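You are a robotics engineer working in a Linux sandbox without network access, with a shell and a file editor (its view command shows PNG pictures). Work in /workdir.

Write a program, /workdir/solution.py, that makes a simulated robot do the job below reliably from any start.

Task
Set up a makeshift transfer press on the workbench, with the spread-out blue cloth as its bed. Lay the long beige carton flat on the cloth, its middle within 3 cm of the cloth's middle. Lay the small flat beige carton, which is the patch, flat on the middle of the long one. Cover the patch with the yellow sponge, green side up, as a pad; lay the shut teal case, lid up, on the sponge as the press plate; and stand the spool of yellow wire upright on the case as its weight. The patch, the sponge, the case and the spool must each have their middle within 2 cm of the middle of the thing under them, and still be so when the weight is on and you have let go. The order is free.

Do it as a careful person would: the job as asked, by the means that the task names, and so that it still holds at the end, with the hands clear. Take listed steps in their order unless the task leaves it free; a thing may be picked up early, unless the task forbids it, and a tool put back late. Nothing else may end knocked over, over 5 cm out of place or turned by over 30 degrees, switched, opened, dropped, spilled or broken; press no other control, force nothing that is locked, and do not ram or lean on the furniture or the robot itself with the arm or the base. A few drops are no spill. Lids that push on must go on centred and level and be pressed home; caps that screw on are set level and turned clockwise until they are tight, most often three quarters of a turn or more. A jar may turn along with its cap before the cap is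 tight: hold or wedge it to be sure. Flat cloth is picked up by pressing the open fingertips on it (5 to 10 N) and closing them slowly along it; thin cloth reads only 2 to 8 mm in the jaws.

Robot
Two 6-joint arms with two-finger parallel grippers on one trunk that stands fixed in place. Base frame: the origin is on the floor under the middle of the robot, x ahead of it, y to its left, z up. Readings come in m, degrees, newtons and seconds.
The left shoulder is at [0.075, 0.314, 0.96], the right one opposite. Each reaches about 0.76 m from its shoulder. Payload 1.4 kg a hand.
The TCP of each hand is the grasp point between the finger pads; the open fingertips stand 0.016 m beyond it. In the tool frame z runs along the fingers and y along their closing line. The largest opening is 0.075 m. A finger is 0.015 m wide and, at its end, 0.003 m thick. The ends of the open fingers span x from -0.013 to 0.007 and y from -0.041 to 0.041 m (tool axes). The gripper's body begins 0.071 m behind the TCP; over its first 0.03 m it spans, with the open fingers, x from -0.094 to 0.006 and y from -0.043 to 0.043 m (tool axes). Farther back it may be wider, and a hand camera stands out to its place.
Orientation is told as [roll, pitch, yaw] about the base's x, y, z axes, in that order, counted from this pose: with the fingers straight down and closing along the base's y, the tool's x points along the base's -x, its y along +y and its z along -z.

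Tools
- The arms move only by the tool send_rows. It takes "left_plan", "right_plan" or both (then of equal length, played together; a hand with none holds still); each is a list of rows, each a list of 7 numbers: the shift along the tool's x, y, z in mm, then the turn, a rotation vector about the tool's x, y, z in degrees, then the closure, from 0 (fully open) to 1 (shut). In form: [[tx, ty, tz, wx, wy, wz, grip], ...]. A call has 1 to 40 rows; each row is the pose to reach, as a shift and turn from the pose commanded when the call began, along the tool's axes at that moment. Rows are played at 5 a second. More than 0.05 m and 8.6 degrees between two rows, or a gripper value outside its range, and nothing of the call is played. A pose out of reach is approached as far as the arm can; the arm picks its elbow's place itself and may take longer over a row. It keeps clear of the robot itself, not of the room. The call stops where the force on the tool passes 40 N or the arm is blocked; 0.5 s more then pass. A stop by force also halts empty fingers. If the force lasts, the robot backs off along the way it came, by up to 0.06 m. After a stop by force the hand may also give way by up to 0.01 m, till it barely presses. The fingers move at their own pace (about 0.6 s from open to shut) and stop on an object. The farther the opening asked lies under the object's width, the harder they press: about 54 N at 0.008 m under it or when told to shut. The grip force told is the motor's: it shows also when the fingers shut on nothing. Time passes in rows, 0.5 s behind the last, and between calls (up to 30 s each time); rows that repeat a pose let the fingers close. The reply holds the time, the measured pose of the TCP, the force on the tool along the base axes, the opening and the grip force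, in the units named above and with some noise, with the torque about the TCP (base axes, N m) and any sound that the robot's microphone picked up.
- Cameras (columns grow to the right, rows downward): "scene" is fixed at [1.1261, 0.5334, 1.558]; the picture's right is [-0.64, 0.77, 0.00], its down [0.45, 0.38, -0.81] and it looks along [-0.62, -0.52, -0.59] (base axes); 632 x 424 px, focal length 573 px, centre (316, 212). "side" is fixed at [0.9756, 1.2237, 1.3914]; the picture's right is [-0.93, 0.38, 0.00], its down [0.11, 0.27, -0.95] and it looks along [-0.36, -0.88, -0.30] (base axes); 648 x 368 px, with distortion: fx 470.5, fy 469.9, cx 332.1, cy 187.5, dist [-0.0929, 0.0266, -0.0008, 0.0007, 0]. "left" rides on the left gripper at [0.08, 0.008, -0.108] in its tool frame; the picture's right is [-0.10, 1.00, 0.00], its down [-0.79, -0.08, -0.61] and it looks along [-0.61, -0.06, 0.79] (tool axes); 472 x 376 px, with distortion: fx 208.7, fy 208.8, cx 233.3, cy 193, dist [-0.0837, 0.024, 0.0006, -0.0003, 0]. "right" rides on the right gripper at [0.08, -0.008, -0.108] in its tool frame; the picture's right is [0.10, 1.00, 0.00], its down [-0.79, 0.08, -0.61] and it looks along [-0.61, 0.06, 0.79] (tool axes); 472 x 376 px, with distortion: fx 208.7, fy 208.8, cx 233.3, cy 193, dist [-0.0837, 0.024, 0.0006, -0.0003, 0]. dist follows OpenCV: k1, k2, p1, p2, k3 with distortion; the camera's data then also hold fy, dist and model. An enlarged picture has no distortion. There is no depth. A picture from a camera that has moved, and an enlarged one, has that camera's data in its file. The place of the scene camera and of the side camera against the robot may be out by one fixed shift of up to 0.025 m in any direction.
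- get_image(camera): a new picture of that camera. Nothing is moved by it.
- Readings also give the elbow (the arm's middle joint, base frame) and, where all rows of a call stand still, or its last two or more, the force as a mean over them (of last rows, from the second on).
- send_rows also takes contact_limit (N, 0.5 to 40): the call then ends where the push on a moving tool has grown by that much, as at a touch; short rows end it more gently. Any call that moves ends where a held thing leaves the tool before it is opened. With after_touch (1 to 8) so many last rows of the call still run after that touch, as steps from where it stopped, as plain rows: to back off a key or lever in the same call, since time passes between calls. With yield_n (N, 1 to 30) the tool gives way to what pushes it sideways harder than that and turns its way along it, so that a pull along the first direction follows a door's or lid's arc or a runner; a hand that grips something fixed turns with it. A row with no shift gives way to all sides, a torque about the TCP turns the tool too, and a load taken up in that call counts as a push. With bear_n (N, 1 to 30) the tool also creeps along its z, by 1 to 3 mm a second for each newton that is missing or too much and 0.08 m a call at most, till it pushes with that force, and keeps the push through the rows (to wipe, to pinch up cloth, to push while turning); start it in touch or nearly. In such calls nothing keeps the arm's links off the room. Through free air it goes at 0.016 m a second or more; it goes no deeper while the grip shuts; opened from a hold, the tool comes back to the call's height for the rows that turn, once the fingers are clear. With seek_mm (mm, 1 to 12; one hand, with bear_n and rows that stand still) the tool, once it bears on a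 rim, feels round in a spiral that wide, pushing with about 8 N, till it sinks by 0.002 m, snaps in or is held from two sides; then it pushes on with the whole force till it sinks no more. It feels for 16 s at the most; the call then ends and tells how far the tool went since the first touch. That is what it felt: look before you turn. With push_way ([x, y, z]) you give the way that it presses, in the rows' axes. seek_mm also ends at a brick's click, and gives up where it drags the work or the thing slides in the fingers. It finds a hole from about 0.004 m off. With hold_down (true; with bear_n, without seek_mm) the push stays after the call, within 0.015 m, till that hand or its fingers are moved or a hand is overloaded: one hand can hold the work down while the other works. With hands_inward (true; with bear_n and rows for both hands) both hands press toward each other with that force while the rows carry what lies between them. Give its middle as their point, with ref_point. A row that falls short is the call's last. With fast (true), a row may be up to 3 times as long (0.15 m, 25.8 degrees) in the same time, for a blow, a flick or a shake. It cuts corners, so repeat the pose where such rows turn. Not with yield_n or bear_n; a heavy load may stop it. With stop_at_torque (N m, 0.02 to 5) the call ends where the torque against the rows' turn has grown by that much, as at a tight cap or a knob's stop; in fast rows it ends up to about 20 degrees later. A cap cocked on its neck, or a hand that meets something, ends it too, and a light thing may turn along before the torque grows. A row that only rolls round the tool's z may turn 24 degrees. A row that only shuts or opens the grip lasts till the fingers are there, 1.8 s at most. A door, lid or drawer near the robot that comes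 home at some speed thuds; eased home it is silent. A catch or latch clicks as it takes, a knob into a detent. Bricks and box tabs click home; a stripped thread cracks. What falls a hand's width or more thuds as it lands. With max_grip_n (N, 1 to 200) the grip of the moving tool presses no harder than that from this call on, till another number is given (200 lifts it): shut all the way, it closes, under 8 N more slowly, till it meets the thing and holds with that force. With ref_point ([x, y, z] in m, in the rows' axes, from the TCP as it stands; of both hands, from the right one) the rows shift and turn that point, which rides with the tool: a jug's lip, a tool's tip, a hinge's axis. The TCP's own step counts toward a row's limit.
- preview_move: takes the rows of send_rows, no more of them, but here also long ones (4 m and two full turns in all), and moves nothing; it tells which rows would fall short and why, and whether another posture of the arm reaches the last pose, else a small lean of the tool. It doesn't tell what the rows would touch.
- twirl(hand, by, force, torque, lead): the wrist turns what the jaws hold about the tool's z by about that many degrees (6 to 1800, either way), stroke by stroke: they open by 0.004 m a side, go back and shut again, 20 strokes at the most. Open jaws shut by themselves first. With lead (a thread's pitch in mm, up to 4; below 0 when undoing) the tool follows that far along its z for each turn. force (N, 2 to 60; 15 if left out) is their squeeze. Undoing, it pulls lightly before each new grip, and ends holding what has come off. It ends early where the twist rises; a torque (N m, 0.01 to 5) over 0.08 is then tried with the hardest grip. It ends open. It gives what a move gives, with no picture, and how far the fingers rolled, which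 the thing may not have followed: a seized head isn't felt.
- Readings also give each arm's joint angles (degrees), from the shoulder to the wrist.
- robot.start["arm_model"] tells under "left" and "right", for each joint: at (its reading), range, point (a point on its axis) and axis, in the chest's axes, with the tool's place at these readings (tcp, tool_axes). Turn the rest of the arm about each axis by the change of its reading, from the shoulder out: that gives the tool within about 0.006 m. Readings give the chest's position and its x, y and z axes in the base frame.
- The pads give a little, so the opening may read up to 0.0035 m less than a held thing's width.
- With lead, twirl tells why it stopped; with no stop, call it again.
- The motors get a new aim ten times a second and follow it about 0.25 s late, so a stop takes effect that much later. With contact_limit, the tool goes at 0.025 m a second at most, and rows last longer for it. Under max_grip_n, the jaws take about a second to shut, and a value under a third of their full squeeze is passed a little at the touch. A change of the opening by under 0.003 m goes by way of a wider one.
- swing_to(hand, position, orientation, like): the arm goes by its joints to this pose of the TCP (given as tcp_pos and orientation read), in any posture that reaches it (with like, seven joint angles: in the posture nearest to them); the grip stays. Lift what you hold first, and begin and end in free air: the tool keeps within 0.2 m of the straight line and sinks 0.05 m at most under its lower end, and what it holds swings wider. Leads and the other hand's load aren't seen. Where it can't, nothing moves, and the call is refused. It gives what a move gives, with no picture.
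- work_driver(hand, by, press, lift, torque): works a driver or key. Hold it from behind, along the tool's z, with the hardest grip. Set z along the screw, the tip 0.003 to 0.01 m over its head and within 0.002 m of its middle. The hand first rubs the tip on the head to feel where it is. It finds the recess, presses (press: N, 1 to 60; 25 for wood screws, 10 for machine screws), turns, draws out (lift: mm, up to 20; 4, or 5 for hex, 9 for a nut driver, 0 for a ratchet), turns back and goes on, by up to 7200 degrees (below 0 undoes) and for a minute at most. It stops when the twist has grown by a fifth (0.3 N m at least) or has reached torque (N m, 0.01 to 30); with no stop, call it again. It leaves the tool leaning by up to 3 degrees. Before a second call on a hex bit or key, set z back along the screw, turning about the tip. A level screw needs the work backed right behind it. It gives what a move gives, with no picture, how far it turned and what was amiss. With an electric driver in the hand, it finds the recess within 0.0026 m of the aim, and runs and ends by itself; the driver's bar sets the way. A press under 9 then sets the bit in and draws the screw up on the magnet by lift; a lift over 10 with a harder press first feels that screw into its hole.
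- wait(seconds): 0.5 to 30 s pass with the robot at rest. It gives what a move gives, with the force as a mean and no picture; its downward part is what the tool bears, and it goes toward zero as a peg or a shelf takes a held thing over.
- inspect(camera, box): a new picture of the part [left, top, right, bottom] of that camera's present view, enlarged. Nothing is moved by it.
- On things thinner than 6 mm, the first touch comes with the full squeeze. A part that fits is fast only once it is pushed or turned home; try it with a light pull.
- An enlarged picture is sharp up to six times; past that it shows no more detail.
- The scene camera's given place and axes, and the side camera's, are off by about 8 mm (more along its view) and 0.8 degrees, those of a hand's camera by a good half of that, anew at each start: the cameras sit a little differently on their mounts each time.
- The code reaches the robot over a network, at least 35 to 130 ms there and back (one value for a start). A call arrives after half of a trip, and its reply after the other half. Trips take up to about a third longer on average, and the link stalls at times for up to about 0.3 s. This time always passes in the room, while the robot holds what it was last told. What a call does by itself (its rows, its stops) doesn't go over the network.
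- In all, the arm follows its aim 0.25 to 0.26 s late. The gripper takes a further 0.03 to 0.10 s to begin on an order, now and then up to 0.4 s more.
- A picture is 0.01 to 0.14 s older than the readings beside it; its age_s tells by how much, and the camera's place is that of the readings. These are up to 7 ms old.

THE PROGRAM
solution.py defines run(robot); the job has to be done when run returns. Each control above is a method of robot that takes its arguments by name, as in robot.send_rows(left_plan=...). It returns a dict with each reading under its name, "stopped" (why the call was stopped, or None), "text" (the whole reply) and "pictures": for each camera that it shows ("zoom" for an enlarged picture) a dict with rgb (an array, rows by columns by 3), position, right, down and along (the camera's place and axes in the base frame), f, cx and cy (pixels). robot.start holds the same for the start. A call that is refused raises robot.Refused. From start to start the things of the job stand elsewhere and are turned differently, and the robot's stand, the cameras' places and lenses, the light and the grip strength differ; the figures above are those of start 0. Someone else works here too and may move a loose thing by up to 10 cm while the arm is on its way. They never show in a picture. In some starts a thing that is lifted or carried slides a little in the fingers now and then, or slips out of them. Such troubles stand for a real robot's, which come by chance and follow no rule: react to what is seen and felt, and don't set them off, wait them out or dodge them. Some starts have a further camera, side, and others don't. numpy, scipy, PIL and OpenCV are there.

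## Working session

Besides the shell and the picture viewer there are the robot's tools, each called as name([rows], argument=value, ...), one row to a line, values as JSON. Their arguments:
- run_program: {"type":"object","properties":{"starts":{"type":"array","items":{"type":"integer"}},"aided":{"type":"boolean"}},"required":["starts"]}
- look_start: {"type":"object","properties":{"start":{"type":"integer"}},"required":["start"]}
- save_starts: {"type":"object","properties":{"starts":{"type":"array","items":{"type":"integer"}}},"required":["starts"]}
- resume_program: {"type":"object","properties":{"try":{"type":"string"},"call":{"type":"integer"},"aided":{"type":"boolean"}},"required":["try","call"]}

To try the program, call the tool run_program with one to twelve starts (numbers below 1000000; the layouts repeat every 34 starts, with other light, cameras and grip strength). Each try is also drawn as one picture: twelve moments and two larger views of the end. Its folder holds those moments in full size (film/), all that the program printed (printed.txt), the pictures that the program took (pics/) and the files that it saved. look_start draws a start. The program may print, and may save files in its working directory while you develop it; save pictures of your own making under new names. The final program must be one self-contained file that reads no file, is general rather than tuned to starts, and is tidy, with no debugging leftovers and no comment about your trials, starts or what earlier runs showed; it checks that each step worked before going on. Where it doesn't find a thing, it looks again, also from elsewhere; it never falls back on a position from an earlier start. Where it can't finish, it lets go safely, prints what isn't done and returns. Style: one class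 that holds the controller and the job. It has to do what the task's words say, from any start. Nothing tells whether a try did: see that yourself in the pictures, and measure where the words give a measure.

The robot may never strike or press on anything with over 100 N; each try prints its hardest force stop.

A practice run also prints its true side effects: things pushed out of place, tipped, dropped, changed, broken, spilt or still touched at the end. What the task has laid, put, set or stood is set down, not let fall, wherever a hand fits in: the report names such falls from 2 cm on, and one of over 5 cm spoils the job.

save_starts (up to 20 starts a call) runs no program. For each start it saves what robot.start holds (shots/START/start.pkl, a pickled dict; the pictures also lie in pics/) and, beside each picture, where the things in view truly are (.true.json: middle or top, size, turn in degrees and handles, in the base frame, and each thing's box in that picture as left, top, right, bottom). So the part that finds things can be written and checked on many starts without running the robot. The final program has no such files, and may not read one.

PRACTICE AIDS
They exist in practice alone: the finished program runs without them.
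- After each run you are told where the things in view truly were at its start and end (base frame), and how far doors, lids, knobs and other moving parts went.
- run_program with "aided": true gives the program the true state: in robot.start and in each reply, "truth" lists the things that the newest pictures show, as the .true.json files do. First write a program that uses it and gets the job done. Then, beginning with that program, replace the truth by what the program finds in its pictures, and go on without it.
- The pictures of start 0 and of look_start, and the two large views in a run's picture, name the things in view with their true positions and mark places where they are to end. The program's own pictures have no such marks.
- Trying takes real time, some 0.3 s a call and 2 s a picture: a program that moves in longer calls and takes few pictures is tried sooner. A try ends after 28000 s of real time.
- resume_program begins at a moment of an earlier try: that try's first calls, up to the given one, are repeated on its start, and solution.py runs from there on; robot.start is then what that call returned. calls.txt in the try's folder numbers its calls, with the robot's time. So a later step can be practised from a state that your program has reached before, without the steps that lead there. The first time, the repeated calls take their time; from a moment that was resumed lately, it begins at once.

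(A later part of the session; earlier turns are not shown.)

```bash
cd /workdir; cat dev/src/a_geom.py dev/src/b_things.py dev/src/c_vision.py
```

```text
"""Stack a makeshift transfer press on the blue cloth: long carton, patch, sponge, case, spool.

The scene camera tells roughly where things lie.  Every grasp and every setting-down is then
steered by the camera on the hand, by fitting the things' known shapes to its pictures.
Poses are 4 x 4 matrices in metres; a thing's pose is that of the middle of its underside.
"""
from collections import Counter
from contextlib import suppress
from itertools import product
from types import SimpleNamespace

import cv2
import numpy as np
from scipy.spatial import ConvexHull
from scipy.spatial.transform import Rotation

UP = np.array([0.0, 0.0, 1.0])
FINGERS_DOWN = np.diag([-1.0, 1.0, -1.0])


def frame(position=(0, 0, 0), axes=np.eye(3)):
    """Pose (or array of poses) from position and axes."""
    position, axes = np.asarray(position, float), np.asarray(axes, float)
    pose = np.zeros(np.broadcast_shapes(position.shape[:-1], axes.shape[:-2]) + (4, 4))
    pose[..., :3, :3], pose[..., :3, 3], pose[..., 3, 3] = axes, position, 1
    return pose


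def turn(axis, degrees):
    """Rotation matrix (or array of them) about the x, y or z axis."""
    vectors = np.radians(np.asarray(degrees, float))[..., None] * np.eye(3)["xyz".index(axis)]
    return Rotation.from_rotvec(vectors.reshape(-1, 3)).as_matrix().reshape(vectors.shape + (3,))


def carry(pose, points):
    """Points given in a pose's own frame, told in the frame around it."""
    return points @ np.swapaxes(pose[..., :3, :3], -1, -2) + pose[..., None, :3, 3]


def nudge(pose, shift, twist=(0, 0, 0), pivot=None):
    """The pose turned by a rotation vector about the pivot (else about itself), then shifted."""
    axes = Rotation.from_rotvec(twist).as_matrix()
    pivot = pose[..., :3, 3] if pivot is None else pivot
    return frame((pose[..., :3, 3] - pivot) @ axes.T + pivot + shift, axes @ pose[..., :3, :3])


def unit(vectors):
    return vectors / (np.linalg.norm(vectors, axis=-1, keepdims=True) + 1e-12)


def heading(vector):
    return np.degrees(np.arctan2(vector[..., 1], vector[..., 0]))


def wrap(degrees, period=360):
    return (degrees + period / 2) % period - period / 2


def ramp(value, zero, one):
    return np.clip((value - zero) / (one - zero), 0, 1)


def lattice(*spans, step=0.004):
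    """All shifts within so much along x, y and z."""
    return np.array(list(product(*(np.linspace(-span, span, 2 * round(span / step) + 1) for span in spans))))


def slab(length, width, levels, corner=0.0):
    """Corner points of a block with rounded upright edges; each level is a height and an inset."""
    angles = np.radians(np.arange(7.5, 360, 15))
    circle = np.stack([np.cos(angles), np.sin(angles)], 1)
    core = np.sign(circle) * [length / 2 - corner, width / 2 - corner]
    return np.array([(x, y, height) for height, inset in levels
                     for x, y in np.unique(core + (corner - inset) * circle, axis=0)])


def solid(points, colour=None):
    """A convex part: its bounding planes, and points along its edges with the faces that meet there."""
    hull = ConvexHull(points)
    samples = []
    for face, other in product(range(len(hull.simplices)), range(3)):
        beside = hull.neighbors[face, other]
        normals = hull.equations[[face, beside], :3]
        if face < beside and normals[0] @ normals[1] < 0.9999:
            start, end = points[np.delete(hull.simplices[face], other)]
            count = int(np.ceil(np.linalg.norm(end - start) / 0.004))
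            samples += [(start + (end - start) * (k + 0.5) / count, unit(end - start), *normals)
                        for k in range(count)]
    spots, along, first, second = np.swapaxes(samples, 0, 1)
    return SimpleNamespace(colour=colour, corners=points, planes=np.unique(hull.equations.round(7), axis=0),
                           spots=spots, along=along, first=first, second=second)


BENCH = 0.900
CLOTH_TOP = BENCH + 0.006
WALL_GAP = 0.021  # between the bench's edge, as it shows, and the wall
LONG, PATCH, SPONGE, CASE, SPOOL = LAYERS = ("long carton", "patch", "sponge", "case", "spool")
SIZE = {LONG: (0.168, 0.049, 0.016), PATCH: (0.042, 0.030, 0.012), SPONGE: (0.096, 0.066, 0.032),
        CASE: (0.070, 0.050, 0.026), SPOOL: (0.056, 0.056, 0.040)}
PARTS = {
    LONG: [solid(slab(0.168, 0.049, [(0, 0), (0.0158, 0.0003)]), "shaded beige"),
           solid(slab(0.168, 0.049, [(0.0157, 0), (0.016, 0)]), "beige")],
    PATCH: [solid(slab(0.042, 0.030, [(0, 0), (0.0118, 0.0003)]), "shaded beige"),
            solid(slab(0.042, 0.030, [(0.0117, 0), (0.012, 0)]), "beige")],
    SPONGE: [solid(slab(0.0958, 0.0654, [(0, 0.0023), (0.0023, 0), (0.029, 0)], 0.009), "yellow"),
             solid(slab(0.096, 0.0656, [(0.0258, 0), (0.030, 0), (0.032, 0.002)], 0.009), "green")],
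    CASE: [solid(slab(0.070, 0.050, [(0, 0), (0.026, 0)]), "teal")],
    SPOOL: [solid(slab(0.051, 0.051, [(0.003, 0), (0.039, 0)], 0.0255), "yellow"),
            solid(slab(0.056, 0.056, [(0.038, 0), (0.040, 0)], 0.028), "white")],
}
# Ranges of log(red / green) and log(blue / green), counted from the colour of the bench's wood:
# (none below, full from, full up to, none above).
COLOURS = {
    "blue": ((-0.85, -0.65, -0.30, -0.15), (0.30, 0.50, 2.0, 3.0)),
    "teal": ((-5.0, -4.0, -0.70, -0.35), (0.00, 0.12, 0.55, 0.70)),
    "green": ((-1.10, -0.90, -0.36, -0.15), (-0.70, -0.50, 0.02, 0.14)),
    "yellow": ((-0.45, -0.25, 0.20, 0.32), (-5.0, -4.0, -0.40, -0.15)),
    "beige": ((-0.14, -0.07, 0.10, 0.20), (0.03, 0.12, 0.24, 0.36)),
    "shaded beige": ((-0.32, -0.20, 0.08, 0.16), (-0.01, 0.07, 0.50, 0.62)),
    "wood": ((-0.15, -0.08, 0.12, 0.20), (-0.25, -0.15, 0.04, 0.11)),
    "white": ((-0.27, -0.19, -0.02, 0.06), (0.05, 0.14, 0.28, 0.38)),
}
CLOTH_TINT = np.array([-0.52, 0.75, -0.70])

# How each thing is taken: places along it, sides (0: across its width, 90: across its length), how far
# the jaws may be askew (degrees), heights of the fingertips over its underside, and the squeeze (N).
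GRASPS = {
    LONG: ((0, -0.015, -0.03, -0.04, -0.05), (0,), (0, 5, 10), (0.003, 0.006), 30),
    PATCH: ((0, -0.006), (0, 90), (0, 8, 16, 24), (0.0025,), 15),
    SPONGE: ((0, -0.01, -0.02), (0,), (0, 4, 8), (0.008, 0.012), 7),
    CASE: ((0, -0.006, -0.012), (0,), (0, 5, 10), (0.004,), 25),
    SPOOL: ((0, -0.004), range(0, 180, 10), (0,), (0.012, 0.018), 35),
}
# A thing that cannot be taken where it lies is first slid under a fingertip: to within this radius of the
# arm's base, and off the wall.
EASY_REACH = {LONG: 0.69, PATCH: 0.64, SPONGE: 0.65, CASE: 0.65, SPOOL: 0.665}
SLIDING_PRESS = 3.0  # N
# Tilts and rolls of the hand at which a fingertip has grip on a smooth top: steep, or flat and on its side.
SLIDING_POSTURES = [*product((20, 32, 40), (0, -30, 30, -66, 66)), *product((66, 70), (-54, 54)),
                    *product((65, 68, 71, 74, 78, 82), (-68, 68))]

HANDS = ("left", "right")
ARM_BASE = {"left": np.array([0.06, 0.3, 0.96]), "right": np.array([0.06, -0.3, 0.96])}
SHOULDER, UPPER_ARM, FOREARM, FOREARM_BEND, WRIST_LINK = 0.02, 0.264, 0.2523, 13.8, 0.074
WRIST = np.array([-0.044, 0, -0.1664])
FULL_STRETCH = 0.5155
JOINT_RANGE = np.array([140, 115, 170, 87, 87, 117])
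JOINT_PLAY = np.array([0.2, 0.5, 0.45, 0.4, 0.3, 0.25])  # degrees by which friction keeps each joint behind
JOINT_STIFFNESS = np.array([80, 80, 80, 10, 10, 10])  # N m per radian
OPENING = 0.075
PAD = np.array([0.001, 0, 0.009])  # the part of the fingers that holds a flat thing
# Balls (x, y, z, radius) that fill the fingers, open and shut, and the rest of the hand with its camera.
FINGER_BALLS = [(0.001, 0.0015, 0.011, 0.005), (-0.004, 0.0035, -0.004, 0.007), (-0.015, 0.0075, -0.03, 0.011),
                (-0.015, 0.0235, -0.058, 0.006), (-0.085, 0.0235, -0.058, 0.006)]
OPEN_FINGERS, SHUT_FINGERS = (np.array([(x, side * (gap / 2 + y), z, radius) for side in (-1, 1)
                                        for x, y, z, radius in FINGER_BALLS]) for gap in (OPENING, 0))
HAND_BALLS = np.array([(x, side * y, z, radius) for side in (-1, 1) for x, y, z, radius in [
    (-0.004, 0.035, -0.081, 0.011), (-0.004, 0.012, -0.081, 0.011), (-0.082, 0.033, -0.085, 0.011),
    (-0.04, 0.048, -0.066, 0.007), (0.084, 0.008, -0.115, 0.015)]]
    + [(-0.044, 0, -0.12, 0.036), (*WRIST, 0.045), (-0.044, 0, -0.24, 0.047), (0.02, 0, -0.125, 0.008),
       (0.05, 0, -0.12, 0.008)])

TIP = np.array([0.0063, 0.039, 0.016])  # the corner of an open fingertip that the hand's camera sees
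# What the hand's camera sees of a finger whose pad lies at y = 0, and of the gripper's body.
FINGER_SHAPE = np.array([(0.008, -0.0005, 0.017), (-0.002, -0.0005, 0.017), (0.008, 0.005, 0.017),
                         (-0.002, 0.005, 0.017), (-0.012, -0.0005, -0.062), (-0.062, -0.0005, -0.062),
                         (-0.012, 0.040, -0.062), (-0.062, 0.040, -0.062)])
FINGERS = {side: solid(FINGER_SHAPE * [1, side, 1]) for side in (-1, 1)}
GRIPPER_BODY = solid(np.array(list(product((-0.095, 0.004), (-0.07, 0.07), (-0.11, -0.06)))))


class Setback(Exception):
    """A step did not go as planned; the job looks again and goes on from there."""


class Impasse(Exception):
    """The job cannot be finished."""


class TransferPress:
    """The controller and the job."""

    def __init__(self, robot):
        self.robot = robot
        self.readings = robot.start
        self.casts = {}  # per camera: its colour cast
        self.scene_pose = None  # the scene camera's pose, corrected by the sizes of the things
        self.mount_errors = {}  # per hand: by how much its camera really sits elsewhere
        self.errors = {hand: (np.zeros(3), np.eye(3)) for hand in HANDS}  # true tool pose against the read one
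        self.aims = {}  # per hand: the pose last commanded
        self.anchored = set()  # the hands whose error is known from a look
        self.drags = {hand: np.zeros(6) for hand in HANDS}  # per joint: the way its friction is wound up (-1 to 1)
        self.grips = {hand: 0.0 for hand in HANDS}
        self.held = {}  # per hand: the name of the thing in it, and its pose in the tool's frame
        self.places = {}  # per thing that is not in a hand: its pose
        self.pile = []  # the layers that lie on one another, from below
        self.misses = Counter()  # per thing: how often in a row a hand did not find it at its place
        self.placings = Counter()  # per thing: how often it has been put on the pile
        self.fumbles = []  # the tool poses at which the fingers got no hold
        self.strokes = []  # the places from which things have been slid
        self.cloth = self.middle = None  # the cloth's outline and its middle
        self.wall = np.array([0, 0, 0, 1.0])  # its outward normal and its distance along that
        self.homes = {hand: heading(self.read_pose(hand)[:3, 3] - ARM_BASE[hand]) for hand in HANDS}
        self.wholes = {camera: self.view_of(camera, robot.start["pictures"][camera]) for camera in ("scene", *HANDS)}
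        self.mounts = {hand: np.linalg.inv(self.read_pose(hand)) @ self.wholes[hand].pose for hand in HANDS}

    # ------------------------------------------------------------------ pictures

    def view_of(self, camera, picture):
        """An undistorted, white-balanced picture with the pose of its camera."""
        rgb, focal, centre = picture["rgb"], picture["f"], np.array([picture["cx"], picture["cy"]])
        if "dist" in picture:
            lens = np.array([[focal, 0, centre[0]], [0, picture["fy"], centre[1]], [0, 0, 1]])
            ideal = np.array([[focal, 0, centre[0]], [0, focal, centre[1]], [0, 0, 1]])
            rgb = cv2.undistort(rgb, lens, np.array(picture["dist"]), None, ideal)
        rgb = rgb.astype(np.float32)
        red, green, blue = cv2.split(np.log(cv2.GaussianBlur(rgb, (0, 0), 0.7) + 4))
        tint = cv2.merge([red - green, blue - green, green])
        cloth = (tint[..., 1] > 0.3) & (abs(tint[..., 0] + 0.425) < 0.225) & (green > 3.7)
        if camera not in self.casts and cloth.sum() > 1500:
            self.casts[camera] = np.median(tint[cloth], axis=0) - CLOTH_TINT
        tint -= self.casts.get(camera, (0.22, -0.28, 5.1))
        likeness = {colour: np.minimum(np.interp(tint[..., 0], reds, (0, 1, 1, 0)),
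                                       np.interp(tint[..., 1], blues, (0, 1, 1, 0))).astype(np.float32)
                    for colour, (reds, blues) in COLOURS.items()}
        likeness["beige"] *= ramp(tint[..., 2], -1.6, -0.9)
        likeness["shaded beige"] = np.maximum(likeness["shaded beige"], likeness["wood"] * ramp(tint[..., 2], -0.7, -1))
        likeness["shaded beige"] *= np.interp(tint[..., 2], (-2.3, -1.9, -0.7, -0.4), (0, 1, 1, 0.6))
        likeness["white"] *= ramp(tint[..., 2], -0.9, -0.5)
        axes = Rotation.from_matrix(np.array([picture["right"], picture["down"], picture["along"]]).T)
        return SimpleNamespace(rgb=rgb, tint=tint, likeness=likeness, focal=focal, centre=centre - 0.5,
                               pose=frame(picture["position"], axes.as_matrix()))

    @staticmethod
    def project(view, points):
        """Pixels and depths of points."""
        local = (points - view.pose[:3, 3]) @ view.pose[:3, :3]
        depth = np.maximum(local[..., 2], 1e-3)
        return view.centre + view.focal * local[..., :2] / depth[..., None], depth

    @staticmethod
    def unproject(view, pixels, height):
        """Where the rays through the pixels meet a level plane; rays that miss it end far away."""
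        rays = np.c_[(pixels - view.centre) / view.focal, np.ones(len(pixels))] @ view.pose[:3, :3].T
        return view.pose[:3, 3] + rays * (height - view.pose[2, 3]) / np.minimum(rays[:, 2:], -1e-3)

    @staticmethod
    def sample(image, pixels):
        """Values of an image between its pixels; zero outside it."""
        grid = np.clip(pixels, -9, 9999).astype(np.float32).reshape(len(pixels), -1, 2)
        return cv2.remap(image, grid, None, cv2.INTER_LINEAR).reshape(pixels.shape[:-1] + image.shape[2:])

    @staticmethod
    def hidden(eye, points, part, pose):
        """Which points a part hides from the eye."""
        inverse = np.linalg.inv(pose)
        eye, points = carry(inverse, eye[None])[0], carry(inverse, points)
        rate = (points - eye) @ part.planes[:, :3].T + 1e-12
        meet = -(part.planes[:, :3] @ eye + part.planes[:, 3]) / rate
        enter = np.where(rate < 0, meet, 0).max(1)
        return enter < np.minimum(np.where(rate > 0, meet, np.inf).min(1),
                                  1 - 0.0002 / np.linalg.norm(points - eye, axis=1))

    def edges(self, view, name, pose, screens=()):
        """Stretches of outline of a thing's parts, as far as they are in sight: their points, outward ways
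        and foreshortened lengths, the colour within, and the colour beyond if that belongs to the same thing."""
        eye, size = view.pose[:3, 3], np.array(view.rgb.shape[1::-1])
        for part, other in zip(PARTS[name], PARTS[name][::-1]):
            points, axes = carry(pose, part.spots), pose[:3, :3].T
            rays = unit(points - eye)
            pixels, depth = self.project(view, points)
            keep = np.sum(rays * (part.first @ axes), 1) * np.sum(rays * (part.second @ axes), 1) < 0
            keep &= (depth > 0.02) & np.all((pixels > 5) & (pixels < size - 6), 1)
            for screen, place in [*screens, (other, pose)]:
                if screen is not part:
                    keep[keep] = ~self.hidden(eye, points[keep], screen, place)
            outward = np.cross(part.along @ axes, rays)
            outward, lengths = unit(outward), np.linalg.norm(outward, axis=1)
            outward *= np.where(np.sum(outward * ((part.first + part.second) @ axes), 1) < 0, -1, 1)[:, None]
            seam = self.hidden(eye, 2 * (points + 0.0005 * outward) - eye, other, pose)
            for chosen, beyond in ((keep & ~seam, None), (keep & seam, other.colour)):
                if chosen.any():
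                    yield SimpleNamespace(points=points[chosen], outward=outward[chosen], lengths=lengths[chosen],
                                          within=part.colour, beyond=beyond)

    def find_edges(self, view, edge, reach):
        """Search across an expected edge.  Gives per point its normal in the picture, the offset (pixels) of
        what was found, and its strength."""
        pixels, depth = self.project(view, edge.points)
        normal = unit(self.project(view, edge.points + 1e-4 * edge.outward)[0] - pixels)
        reach = np.clip(reach * view.focal / depth, 1.5, 24)[:, None]
        steps = np.arange(-np.ceil(reach.max()) - 4, np.ceil(reach.max()) + 5)
        grid = (pixels[:, None, None] + steps[:, None, None] * normal[:, None, None]
                + np.array([-1.2, 0, 1.2])[:, None] * (normal[:, None, None, ::-1] * [1, -1]))
        rgb, tint, within, beyond = (self.sample(image, grid).mean(2) for image in (
            view.rgb, view.tint, view.likeness[edge.within], view.likeness[edge.beyond or edge.within]))
        contrast = np.linalg.norm((tint[:, 2:] - tint[:, :-2]) * [1, 1, 0.5], axis=2)
        peak = (contrast[:, 3:-3] >= contrast[:, 2:-4]) & (contrast[:, 3:-3] >= contrast[:, 4:-2])
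        inner, outer = np.maximum(within[:, 1:-7], within[:, 2:-6]), np.minimum(beyond[:, 6:-2], beyond[:, 7:-1])
        fits = (0.15 + 0.85 * inner) * (outer if edge.beyond else 1 - 0.5 * outer)
        strength = peak * ramp(contrast[:, 3:-3], 0.02, 0.14) * fits * (abs(steps[4:-4]) <= reach + 0.5)
        best = np.argmax(strength * np.exp(-0.5 * (steps[4:-4] / reach) ** 2), 1)
        rows = np.arange(len(pixels))
        change = np.diff(rgb[rows[:, None], best[:, None] + np.arange(2, 7)], axis=1)
        weight = np.maximum(np.sum(change * change.sum(1, keepdims=True), 2), 0) + 1e-6
        offset = steps[4:-4][best] + weight @ [-1.5, -0.5, 0.5, 1.5] / weight.sum(1)
        return normal, offset, strength[rows, best]

    def fit(self, view, poses, spreads, camera_spread, pivot, screens=(), reach=0.006):
        """Move the things and the camera until the things' edges lie on the picture's.

        A spread tells how far a pose may be off: three shifts (m), then three turns (rad).  The
        camera turns about the pivot, and the view's pose is changed in place.  Gives the new
        poses, and the share of each thing's outline that was found.
        """
        names, start = list(poses), view.pose
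        prior = 1 / (np.concatenate([camera_spread, *(spreads[name] for name in names)]) + 1e-6) ** 2
        state, moved, found = np.zeros(len(prior)), dict(poses), {}
        for span in np.geomspace(reach, 0.001, 8):
            information, pull = np.diag(prior), -prior * state
            for k, name in enumerate(names, 1):
                others = [(part, moved[other]) for other in names if other != name for part in PARTS[other]]
                centre, seen, whole = moved[name][:3, 3], 0, 0
                for edge in self.edges(view, name, moved[name], [*screens, *others]):
                    points = edge.points
                    normal, offset, strength = self.find_edges(view, edge, span)
                    pixels, depth = self.project(view, points)
                    slope = np.c_[normal, -np.sum(normal * (pixels - view.centre), 1) / view.focal]
                    slope = slope @ view.pose[:3, :3].T
                    pixel = depth / view.focal
                    miss, noise = offset * pixel, np.hypot(0.0004, 0.4 * pixel)
                    rates = np.zeros((len(points), len(state)))
                    rates[:, :6] = -np.c_[slope, np.cross(points - pivot - state[:3], slope)]
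                    rates[:, 6 * k:6 * k + 6] = np.c_[slope, np.cross(points - centre, slope)]
                    weight = 0.3 * edge.lengths * strength / noise ** 2 / (1 + (miss / np.hypot(noise, span / 3)) ** 2)
                    information += rates.T @ (rates * weight[:, None])
                    pull += rates.T @ (weight * miss)
                    hit = ramp(strength, 0.1, 0.4) * (abs(miss) < 2.5 * noise)
                    seen, whole = seen + edge.lengths @ hit, whole + edge.lengths @ ((hit > 0) | (not edge.beyond))
                found[name] = seen / max(whole, 10)
            state += np.linalg.solve(information, pull)
            view.pose = nudge(start, state[:3], state[3:6], pivot)
            moved = {name: nudge(poses[name], state[6 * k:6 * k + 3], state[6 * k + 3:6 * k + 6])
                     for k, name in enumerate(names, 1)}
        return moved, found

    def match(self, view, poses, screens=(), shifts=np.zeros((1, 3))):
        """How well the things' colours fill their outlines, for each of many trial shifts (0 to 1)."""
        total, count = np.zeros(len(shifts)), 0
        for name, pose in poses.items():
            others = [(part, poses[other]) for other in poses if other != name for part in PARTS[other]]
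            for edge in self.edges(view, name, pose, [*screens, *others]):
                rim, step = edge.points[::2] + shifts[:, None], 0.003 * edge.outward[::2]
                image = cv2.merge([view.likeness[edge.within], view.tint[..., 2]])
                inner, outer = (self.sample(image, self.project(view, rim + side * step)[0]) for side in (-1, 1))
                contrast = np.maximum(1 - outer[..., 0], 0.8 * ramp(abs(inner - outer)[..., 1], 0.1, 0.5))
                total += (inner[..., 0] * (0.15 + 0.85 * contrast)) @ edge.lengths[::2]
                count += edge.lengths[::2].sum()
        return total / max(count, 10)
```

```bash
cd /workdir; cat dev/src/d_plan.py dev/src/e_move.py
```

```text
    # ------------------------------------------------------------------ reach and room

    @staticmethod
    def joints_for(hand, poses):
        """Joint angles (degrees) that give tool poses as read, and the distance from shoulder to wrist link."""
        fingers, across = poses[..., :3, 2], poses[..., :3, 0]
        wrist = poses[..., :3, :3] @ WRIST + poses[..., :3, 3] - ARM_BASE[hand]
        outward = unit(wrist * [1, 1, 0])
        pitch = np.arctan2(np.sum(fingers * outward, -1), fingers[..., 2]) % (2 * np.pi)
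        out = np.sum(wrist * outward, -1) - SHOULDER - WRIST_LINK * np.sin(pitch)
        up = wrist[..., 2] - WRIST_LINK * np.cos(pitch)
        stretch = np.hypot(out, up)
        bend = np.arccos(np.clip((stretch ** 2 - UPPER_ARM ** 2 - FOREARM ** 2) / (2 * UPPER_ARM * FOREARM), -1, 1))
        lean = np.arctan2(out, up) - np.arctan2(FOREARM * np.sin(bend), UPPER_ARM + FOREARM * np.cos(bend))
        elbow = bend + np.radians(FOREARM_BEND)
        swing = np.arcsin(np.sum(fingers * np.cross(UP, outward), -1))
        unrolled = np.cos(pitch)[..., None] * outward - np.sin(pitch)[..., None] * UP
        roll = np.arctan2(np.sum(across * np.cross(fingers, unrolled), -1), np.sum(across * unrolled, -1))
        angles = np.stack([np.radians(heading(wrist)), lean, elbow, pitch - lean - elbow, swing, roll], -1)
        return np.degrees(angles), stretch

    @staticmethod
    def pose_for(hand, joints):
        """The tool pose that these joint angles give."""
        azimuth, lean, elbow, flex, swing, roll = joints
        links = [(90, SHOULDER), (lean, UPPER_ARM), (lean + elbow - FOREARM_BEND, FOREARM),
                 (lean + elbow + flex, WRIST_LINK)]
        wrist = ARM_BASE[hand] + turn("z", azimuth) @ sum(turn("y", angle) @ UP * length for angle, length in links)
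        axes = turn("z", azimuth) @ turn("y", lean + elbow + flex) @ turn("x", -swing) @ turn("z", roll)
        return frame(wrist - axes @ WRIST, axes)

    def as_read(self, hand, poses):
        """What the readings will be when the tool truly has these poses."""
        shift, twist = self.errors[hand]
        return frame(poses[..., :3, 3] - shift, poses[..., :3, :3] @ twist.T)

    def as_true(self, hand, pose):
        """Where the tool truly is when it is read at this pose."""
        shift, twist = self.errors[hand]
        return frame(pose[:3, 3] + shift, pose[:3, :3] @ twist)

    def slack(self, hand, poses):
        """How far (m) true tool poses lie inside the arm's reach; the wrist's limits count as reach."""
        joints, stretch = self.joints_for(hand, self.as_read(hand, poses))
        wrist_room = np.min([86, 86, 116] - abs(joints[..., 3:]), -1)
        return np.minimum(np.minimum(FULL_STRETCH - stretch, stretch - 0.18), 0.002 * wrist_room)

    @staticmethod
    def distance(poses, balls, name, place):
        """Least distance between a thing and balls that ride on the poses."""
        length, width, height = SIZE[name]
        corner = width / 2 if name == SPOOL else 0
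        local = carry(np.linalg.inv(place) @ poses, balls[:, :3])
        flat = abs(local[..., :2]) - [length / 2 - corner, width / 2 - corner]
        beside = np.maximum(np.linalg.norm(np.maximum(flat, 0), axis=-1) - corner, 0)
        return np.min(np.hypot(beside, np.maximum(local[..., 2] - height, 0)) - balls[:, 3], -1)

    def wall_gap(self, poses, balls):
        """Least distance between the wall and balls that ride on the poses."""
        return self.wall[3] - np.max(carry(poses, balls[:, :3]) @ self.wall[:3] + balls[:, 3], -1)

    def room(self, hand, poses, floor, others, fingers=OPEN_FINGERS, spare=0.0):
        """For tool poses at a thing lying at height `floor`: cost of their tightness (infinite where they
        cannot be had with so much to spare), and per other thing whether it is in the way."""
        slack, wall = self.slack(hand, poses), self.wall_gap(poses, np.vstack([HAND_BALLS, fingers]))
        lowest = np.min(carry(poses, HAND_BALLS[:, :3])[..., 2] - HAND_BALLS[:, 3], -1) - BENCH
        cost = 2 * (ramp(slack, 0.025, 0) ** 2 + ramp(lowest, 0.024, 0) ** 2 + ramp(wall, 0.03, 0) ** 2)
        cost[np.minimum(slack, np.minimum(lowest, wall - 0.002)) < spare] = np.inf
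        blocked = {}
        for name, place in others.items():
            gap = self.distance(poses, HAND_BALLS, name, place)
            if place[2, 3] + SIZE[name][2] > floor + 0.005:
                gap = np.minimum(gap, self.distance(poses, fingers, name, place) + 0.003)
            cost += 2 * ramp(gap, 0.025, 0.005) ** 2
            blocked[name] = gap < 0.004 + spare
        return cost, blocked

    @staticmethod
    def grasps(name, place):
        """Ways to take a thing: the tool's poses in the thing's frame, and what speaks against each."""
        spots, sides, skews, heights, _ = GRASPS[name]
        skews = sorted({sign * skew for skew in skews for sign in (-1, 1)})
        spot, side, end, skew, height, tilt = np.array(list(product(
            spots, sides, (0, 180), skews, heights, (0, 10, 20, 26, 32, 38, 42, 46, 49, 52, 54, 56, 58)))).T
        axes = turn("z", side + end + skew) @ turn("y", -tilt) @ FINGERS_DOWN
        position = turn("z", side + end)[:, :, 0] * spot[:, None] - axes @ PAD
        on_cloth = 0.0015 * (place[2, 3] > BENCH + 0.003)
        position[:, 2] = height + on_cloth + 0.016 * np.cos(np.radians(tilt)) + 0.007 * np.sin(np.radians(tilt))
        cost = (((tilt - 34) / 25) ** 2 + (skew / max(skews[-1], 1)) ** 2 + 150 * (height - heights[0])
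                + 2 * (spot / min(spots)) ** 2 + (name == PATCH) * (side > 0) * (0.2 + (skew / 14) ** 2))
        return frame(position, axes), cost

    @staticmethod
    def clamped(name, held):
        """A thing's poses in the tool's frame once the shutting jaws have squared and centred it."""
        across = held[..., 1, :3] * [1, 1, 0]
        if name != SPOOL:
            across = across * (abs(across) == abs(across).max(-1, keepdims=True))
        twist = np.cross((held[..., :3, :3] @ unit(across)[..., None])[..., 0], [0, 1, 0])
        axes = Rotation.from_rotvec(twist).as_matrix()
        position = (axes @ (held[..., :3, 3] - PAD)[..., None])[..., 0] + PAD
        return frame(position * [1, 0, 1], axes @ held[..., :3, :3])

    @staticmethod
    def fingertip_holds(name, way):
        """Ways to press the shut fingers on a thing's top to slide it one way: the tool's poses in the thing's
        frame, and what speaks against each.  Rolled on its side, the hand can lie flatter and so reaches
        farther.  The sponge clings to the bench, and tips over unless it is pressed behind its middle."""
        _, width, top = SIZE[name]
        spots = {LONG: np.outer((-0.06, 0.06), (1, 0, 0)), SPONGE: np.outer((0, -0.008, -0.016), way)}
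        options = product(spots.get(name, [0 * UP]), np.linspace(0, width / 2 - 0.007, 4), range(0, 360, 6),
                          SLIDING_POSTURES)
        *spot, short, side, tilt, roll = np.array([(*spot, *rest, *posture) for spot, *rest, posture in options]).T
        axes = turn("z", side) @ turn("y", -tilt) @ FINGERS_DOWN @ turn("z", roll)
        tips = np.array(list(product((-0.002, 0.006), (-0.003, 0.003), [0.016]))) @ np.swapaxes(axes, 1, 2)
        lowest = tips[np.arange(len(tips)), tips[..., 2].argmin(1)]
        touch = np.transpose(spot) - turn("z", side)[:, :, 0] * short[:, None]
        cost = abs(tilt - 32) / 25 + 150 * touch @ way if name == SPONGE else abs(tilt - 68) / 25
        return frame(touch + top * UP - lowest, axes), cost + 150 * short

    def stroke(self, name, hand):
        """The shift that brings a thing within a hand's easy reach and off the wall, and the things in its way.
        It stays off the cloth's rim, and between the things and the wall, where there is sure to be bench."""
        place, shifts = self.places[name], lattice(0.08, 0.08, 0, step=0.01)
        lengths, moved = np.linalg.norm(shifts, axis=1), nudge(place, shifts)
        spots = PARTS[name][-1].spots[::3] * [1, 1, 0]
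        rim = np.c_[spots, np.zeros(len(spots))]
        ground = np.vstack([self.cloth[:, 0], *(self.corners(*entry)[:, :2] for entry in self.places.items())])
        ground = np.vstack([ground, ground + np.outer(self.wall[3] - WALL_GAP - ground @ self.wall[:2], self.wall[:2])])
        radii = np.linalg.norm((self.as_read(hand, moved)[:, :3, 3] - ARM_BASE[hand])[:, :2], axis=1)
        cost = (60 * np.maximum(radii - EASY_REACH[name], 0) + 10 * lengths + 4 * radii
                + 80 * np.maximum(0.095 - self.wall_gap(moved, np.zeros((1, 4))), 0)
                + 900 * np.maximum(0.014 - self.depth(cv2.convexHull(np.float32(ground)), moved[:, :3, 3]), 0))
        swept = np.array([nudge(place, share * shifts) for share in (0.5, 1)])
        if place[2, 3] < BENCH + 0.003:
            cost += 150 * np.maximum(self.depth(self.cloth, carry(swept, spots)).max((0, 2)) + 0.008, 0)
        hits = {other: self.distance(swept, rim, other, pose).min(0)
                < min(0.008, self.distance(place, rim, other, pose) - 0.001)
                for other, pose in self.places.items() if other != name}
        cost += sum((9 if other in self.pile else 1) * hit for other, hit in hits.items())
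        best = np.where((lengths > 0.025) & (lengths < 0.085), cost, np.inf).argmin()
        return shifts[best], [other for other in hits if hits[other][best]]

    @staticmethod
    def depth(outline, points):
        """How far points lie inside an outline."""
        depths = [cv2.pointPolygonTest(outline, (x, y), True) for x, y, _ in points.reshape(-1, 3).tolist()]
        return np.reshape(depths, points.shape[:-1])

    def settings(self, hand, name, held, goal, others):
        """For each way of holding a thing (its poses in the tool's frame): the best tool pose for setting it
        down at the goal, level if at all possible, and its cost."""
        level = np.linalg.inv(held)[:, None]
        veer, dip = np.array(list(product((0, -10, 10, -20, 20, -32, 32, -45, 45), (0, -4, 4, -9, 9)))).T
        level = frame(axes=turn("z", -heading(np.cross(level[..., :3, 1], UP)))) @ level
        goals = goal + SIZE[name][0] / 2 * np.radians(abs(dip))[:, None] * UP
        poses = frame(goals, turn("z", heading(goal - ARM_BASE[hand]) + veer) @ turn("y", dip)) @ level
        cost, blocked = self.room(hand, poses, goal[2], others)
        cost += 2 * ramp(self.slack(hand, nudge(poses, 0.035 * UP)), 0.035, 0) ** 2
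        cost += (veer / 40) ** 2 + abs(dip) + np.where(sum(blocked.values()), np.inf, 0)
        best, rows = cost.argmin(1), np.arange(len(held))
        return poses[rows, best], cost[rows, best]

    def plan(self, name, goal, hands=HANDS, sliding=False, near=None):
        """The best way to take a thing, or to slide it: the hand, its pose, and the things in the way.  A thing
        is taken so that it can be set down at the goal, if there is one.  With `near`, the hand is already at
        the thing and is to turn little from that pose.  None if it cannot be done."""
        place, best = self.places[name], None
        others = {other: pose for other, pose in self.places.items() if other != name}
        for hand in hands:
            stroke, blockers = self.stroke(name, hand) if sliding else (None, [])
            local, base_cost = (self.fingertip_holds(name, unit(stroke) @ place[:3, :3]) if sliding
                                else self.grasps(name, place))
            reached = np.flatnonzero(self.slack(hand, place @ local) > -0.002)
            poses = place @ local[reached]
            limits = place[2, 3], others, SHUT_FINGERS if sliding else OPEN_FINGERS, 0.003 if near is None else -0.002
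            cost, blocked = self.room(hand, poses, *limits)
            for share in (0.5, 1) if sliding else ():
                for other, hit in self.room(hand, nudge(poses, share * stroke), *limits)[1].items():
                    blocked[other] |= hit
            cost += base_cost[reached] + np.sum((self.joints_for(hand, poses)[0][:, 4:] / 60) ** 2, 1)
            cost += sum((12 if other in self.pile else 4) * hit for other, hit in blocked.items())
            for fumble in self.fumbles:
                cost += 4 * ramp(np.sum((poses - fumble)[:, :3] ** 2 * [1, 1, 1, 100], (1, 2)), 0.3, 0)
            if near is not None:
                cost += 4 * np.sum((poses - near)[:, :3, :3] ** 2, (1, 2))
            short = [k for k in np.argsort(cost)[:150] if np.isfinite(cost[k])]
            if short and goal is not None:
                held = self.clamped(name, np.linalg.inv(local[reached[short]]))
                cost[short] += np.minimum(self.settings(hand, name, held, goal, others)[1], 9)
            k = min(short, key=cost.__getitem__, default=None)
            if short and (best is None or cost[k] < best.cost):
                blockers += [other for other in blocked if blocked[other][k]]
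                best = SimpleNamespace(hand=hand, sliding=sliding, pose=poses[k], stroke=stroke, cost=cost[k],
                                       blockers=[other for other in blockers if other not in self.pile])
        return best

    @staticmethod
    def inward(hand, pose):
        """The level direction from a pose to the arm's base."""
        return unit((ARM_BASE[hand] - pose[:3, 3]) * [1, 1, 0])
    # ------------------------------------------------------------------ moving

    def read_pose(self, hand):
        axes = Rotation.from_euler("xyz", self.readings[hand + "_orientation"], degrees=True).as_matrix()
        return frame(self.readings[hand + "_tcp_pos"], axes @ FINGERS_DOWN)

    def tool(self, hand):
        return self.as_true(hand, self.read_pose(hand))

    def gap(self, hand):
        return self.readings[hand + "_finger_gap"]

    def take_aim(self, hand):
        """Command the pose that the tool is read at, so that the commanded pose is known again."""
        pose = self.aims[hand] = self.read_pose(hand)
        self.drags[hand] = np.zeros(6)
        angles = Rotation.from_matrix(pose[:3, :3] @ FINGERS_DOWN).as_euler("xyz", degrees=True)
        try:
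            self.readings = self.robot.swing_to(hand=hand, position=pose[:3, 3].tolist(), orientation=angles.tolist(),
                                                like=list(self.readings[hand + "_joint angles"]))
        except self.robot.Refused:
            pass

    def send(self, hand, poses, **options):
        """Play commanded poses, in as many rows as their distances take.  A call that is stopped is a setback."""
        path = []
        for start, goal in zip([self.aims[hand], *poses], poses):
            shift = goal[:3, 3] - start[:3, 3]
            twist = Rotation.from_matrix(goal[:3, :3] @ start[:3, :3].T).as_rotvec()
            count = 1 + int(max(np.linalg.norm(shift) / 0.04, np.degrees(np.linalg.norm(twist)) / 8))
            path += [nudge(start, shift * k / count, twist * k / count) for k in range(1, count + 1)]
        for first in range(0, len(path), 40):
            steps = np.linalg.inv(self.aims[hand]) @ path[first:first + 40]
            rows = np.c_[1000 * steps[:, :3, 3], Rotation.from_matrix(steps[:, :3, :3]).as_rotvec(degrees=True),
                         np.full(len(steps), self.grips[hand])]
            self.readings = self.robot.send_rows(**{hand + "_plan": rows.tolist()}, **options)
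            self.aims[hand] = self.aims[hand] @ steps[-1]
            stop = self.readings["stopped"] or "short" * ("out of reach" in self.readings["text"])
            if stop:
                self.take_aim(hand)
            if hand in self.held and ("left the tool" in stop or self.gap(hand) < 0.008):
                raise Setback(f"the {self.held.pop(hand)[0]} slipped out of the fingers")
            if stop:
                raise Setback(f"the {hand} arm was stopped")

    def follow(self, hand, poses, presses=0.0):
        """Lead the tool through true poses.  Each joint is commanded ahead by what friction and load hold
        it back, and by what it takes to press down with so many newtons at each pose."""
        have = self.joints_for(hand, self.read_pose(hand))[0]
        limit = 2.5 * JOINT_PLAY + 1.2
        lead = np.clip(self.joints_for(hand, self.aims[hand])[0] - have, -limit, limit)
        wants, commands = self.joints_for(hand, self.as_read(hand, poses))[0], []
        for want, press in zip(wants, np.broadcast_to(presses, len(poses))):
            change = (np.sign(want - have) - self.drags[hand]) * (1 - np.exp(-abs(want - have) / 0.25))
            self.drags[hand] += change
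            lead, have = lead + JOINT_PLAY * change, want
            joints = want + lead
            if press:
                heights = np.array([self.pose_for(hand, want + step)[2, 3] for step in np.eye(6)])
                levers = (heights - self.pose_for(hand, want)[2, 3]) / np.radians(1)
                joints -= np.degrees(press * levers / JOINT_STIFFNESS)
            joints += max(FOREARM_BEND + 5 - joints[2], 0) * np.array([0, -0.5, 1, -0.5, 0, 0])  # never quite straight
            commands.append(self.pose_for(hand, np.clip(joints, -JOINT_RANGE, JOINT_RANGE)))
        self.send(hand, np.array(commands))

    @staticmethod
    def between(hand, start, goal, step):
        """Poses from start to goal, eased in and out, along an arc about the arm's base."""
        offsets = [pose[:3, 3] - ARM_BASE[hand] for pose in (start, goal)]
        sweep = wrap(heading(offsets[1]) - heading(offsets[0]))
        swung_back = turn("z", -sweep)
        twist = Rotation.from_matrix(start[:3, :3].T @ swung_back @ goal[:3, :3]).as_rotvec()
        rows = max(np.linalg.norm(offsets[1] - offsets[0]) / step, (np.degrees(np.linalg.norm(twist)) + abs(sweep)) / 6)
        share = 0.5 - 0.5 * np.cos(np.linspace(0, np.pi, int(1.6 * rows) + 2)[1:, None])
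        straight = frame(offsets[0] + share * (swung_back @ offsets[1] - offsets[0]),
                         start[:3, :3] @ Rotation.from_rotvec(share * twist).as_matrix())
        return frame(ARM_BASE[hand], turn("z", share[:, 0] * sweep)) @ straight

    def glide(self, hand, goal, tolerance=None, step=0.012):
        """Move straight to a true pose; with a tolerance, correct until the readings are that near to it."""
        self.follow(hand, self.between(hand, self.tool(hand), goal, step))
        for _ in range(3 if tolerance else 0):
            if np.linalg.norm(self.tool(hand)[:3, 3] - goal[:3, 3]) < tolerance:
                break
            self.follow(hand, self.between(hand, self.tool(hand), goal, 0.003))

    def settle(self, hand):
        """Wait until the arm has stopped swaying."""
        for _ in range(4):
            before = self.tool(hand)[:3, 3]
            self.readings = self.robot.wait(seconds=0.7)
            if np.linalg.norm(self.tool(hand)[:3, 3] - before) < 0.0008:
                break

    def bulk(self, hand):
        """Balls that fill the hand and its load, in the tool's frame."""
        if hand not in self.held:
            return np.vstack([HAND_BALLS, SHUT_FINGERS if self.grips[hand] == 1 else OPEN_FINGERS])
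        name, held = self.held[hand]
        spots = carry(held, np.vstack([part.spots[::5] for part in PARTS[name]]))
        return np.vstack([HAND_BALLS, OPEN_FINGERS, np.c_[spots, np.zeros(len(spots))]])

    def clearance(self, hand, poses):
        """Least distance of the hand and its load from the bench and from the things on it."""
        balls = self.bulk(hand)
        gaps = [self.distance(poses, balls, name, place) for name, place in self.places.items()]
        return np.min([np.min(carry(poses, balls[:, :3])[..., 2] - balls[:, 3], -1) - CLOTH_TOP, *gaps], 0)

    def off_wall(self, hand, poses, margin):
        """The poses, moved away from the wall where the hand comes nearer to it than the margin."""
        return nudge(poses, np.minimum(self.wall_gap(poses, self.bulk(hand)) - margin, 0)[..., None] * self.wall[:3])

    def travel(self, hand, goal):
        """Go to a true pose in free air, on the lowest path that stays clear of everything."""
        ends = np.array([self.tool(hand), goal])
        step = 0.018 if hand in self.held else 0.028

        def margin(path, at_ends, most):
            away = np.linalg.norm((path[:, None] - ends)[..., :2, 3], axis=2)
            return np.minimum(np.min(at_ends + 0.4 * away, 1), most)

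        path = self.between(hand, *ends, step)
        for level in np.arange(ends[:, 2, 3].min() + 0.01, 1.15, 0.01):
            if np.all(self.clearance(hand, path) >= margin(path, self.clearance(hand, ends) - 0.004, 0.032)):
                break
            corners = ends.copy()
            corners[:, 2, 3] = np.maximum(ends[:, 2, 3], level)
            stations = [ends[0], *(self.within_reach(hand, corner) for corner in corners), goal]
            path = np.vstack([self.between(hand, a, b, step) for a, b in zip(stations, stations[1:])])
        self.follow(hand, self.off_wall(hand, path, margin(path, self.wall_gap(ends, self.bulk(hand)), 0.03)))

    def within_reach(self, hand, pose):
        """The pose, drawn in toward the arm's base as far as it takes to reach it."""
        options = nudge(pose, np.arange(0, 0.2, 0.002)[:, None] * self.inward(hand, pose))
        stretch = self.joints_for(hand, self.as_read(hand, options))[1]
        return options[np.argmax(stretch < FULL_STRETCH - 0.002)]

    def stand_off(self, hand, pose, height):
        """A pose above the given one, and a little back along the fingers."""
        return self.within_reach(hand, nudge(pose, height * (UP - 0.5 * pose[:3, 2] * [1, 1, 0])))

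    @staticmethod
    def radial_pose(hand, azimuth, radius, height, tilt):
        axes = turn("z", azimuth)
        position = ARM_BASE[hand] * [1, 1, 0] + axes @ [radius, 0, height]
        return frame(position, axes @ turn("y", -tilt) @ FINGERS_DOWN)

    def free_height(self):
        """A height at which the empty hand is clear of everything on the bench."""
        return max([1.0, *(place[2, 3] + SIZE[name][2] + 0.05 for name, place in self.places.items())])

    def park(self, hand):
        """Draw the arm in, out of the other's way and out of the scene camera's view of the bench."""
        rest = self.off_wall(hand, self.radial_pose(hand, 0.8 * self.homes[hand], 0.25, 1.08, 28), 0.03)
        if np.linalg.norm(self.tool(hand)[:3, 3] - rest[:3, 3]) > 0.04:
            self.travel(hand, rest)

    def rise(self, hand, height):
        """Move straight up, as far as the arm's reach allows."""
        self.glide(hand, self.within_reach(hand, nudge(self.tool(hand), height * UP)), 0.012)

    def set_grip(self, hand, closure, force=200):
        if closure != self.grips[hand]:
            self.grips[hand] = closure
            self.send(hand, np.repeat(self.aims[hand][None], 3, 0), max_grip_n=force)
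```

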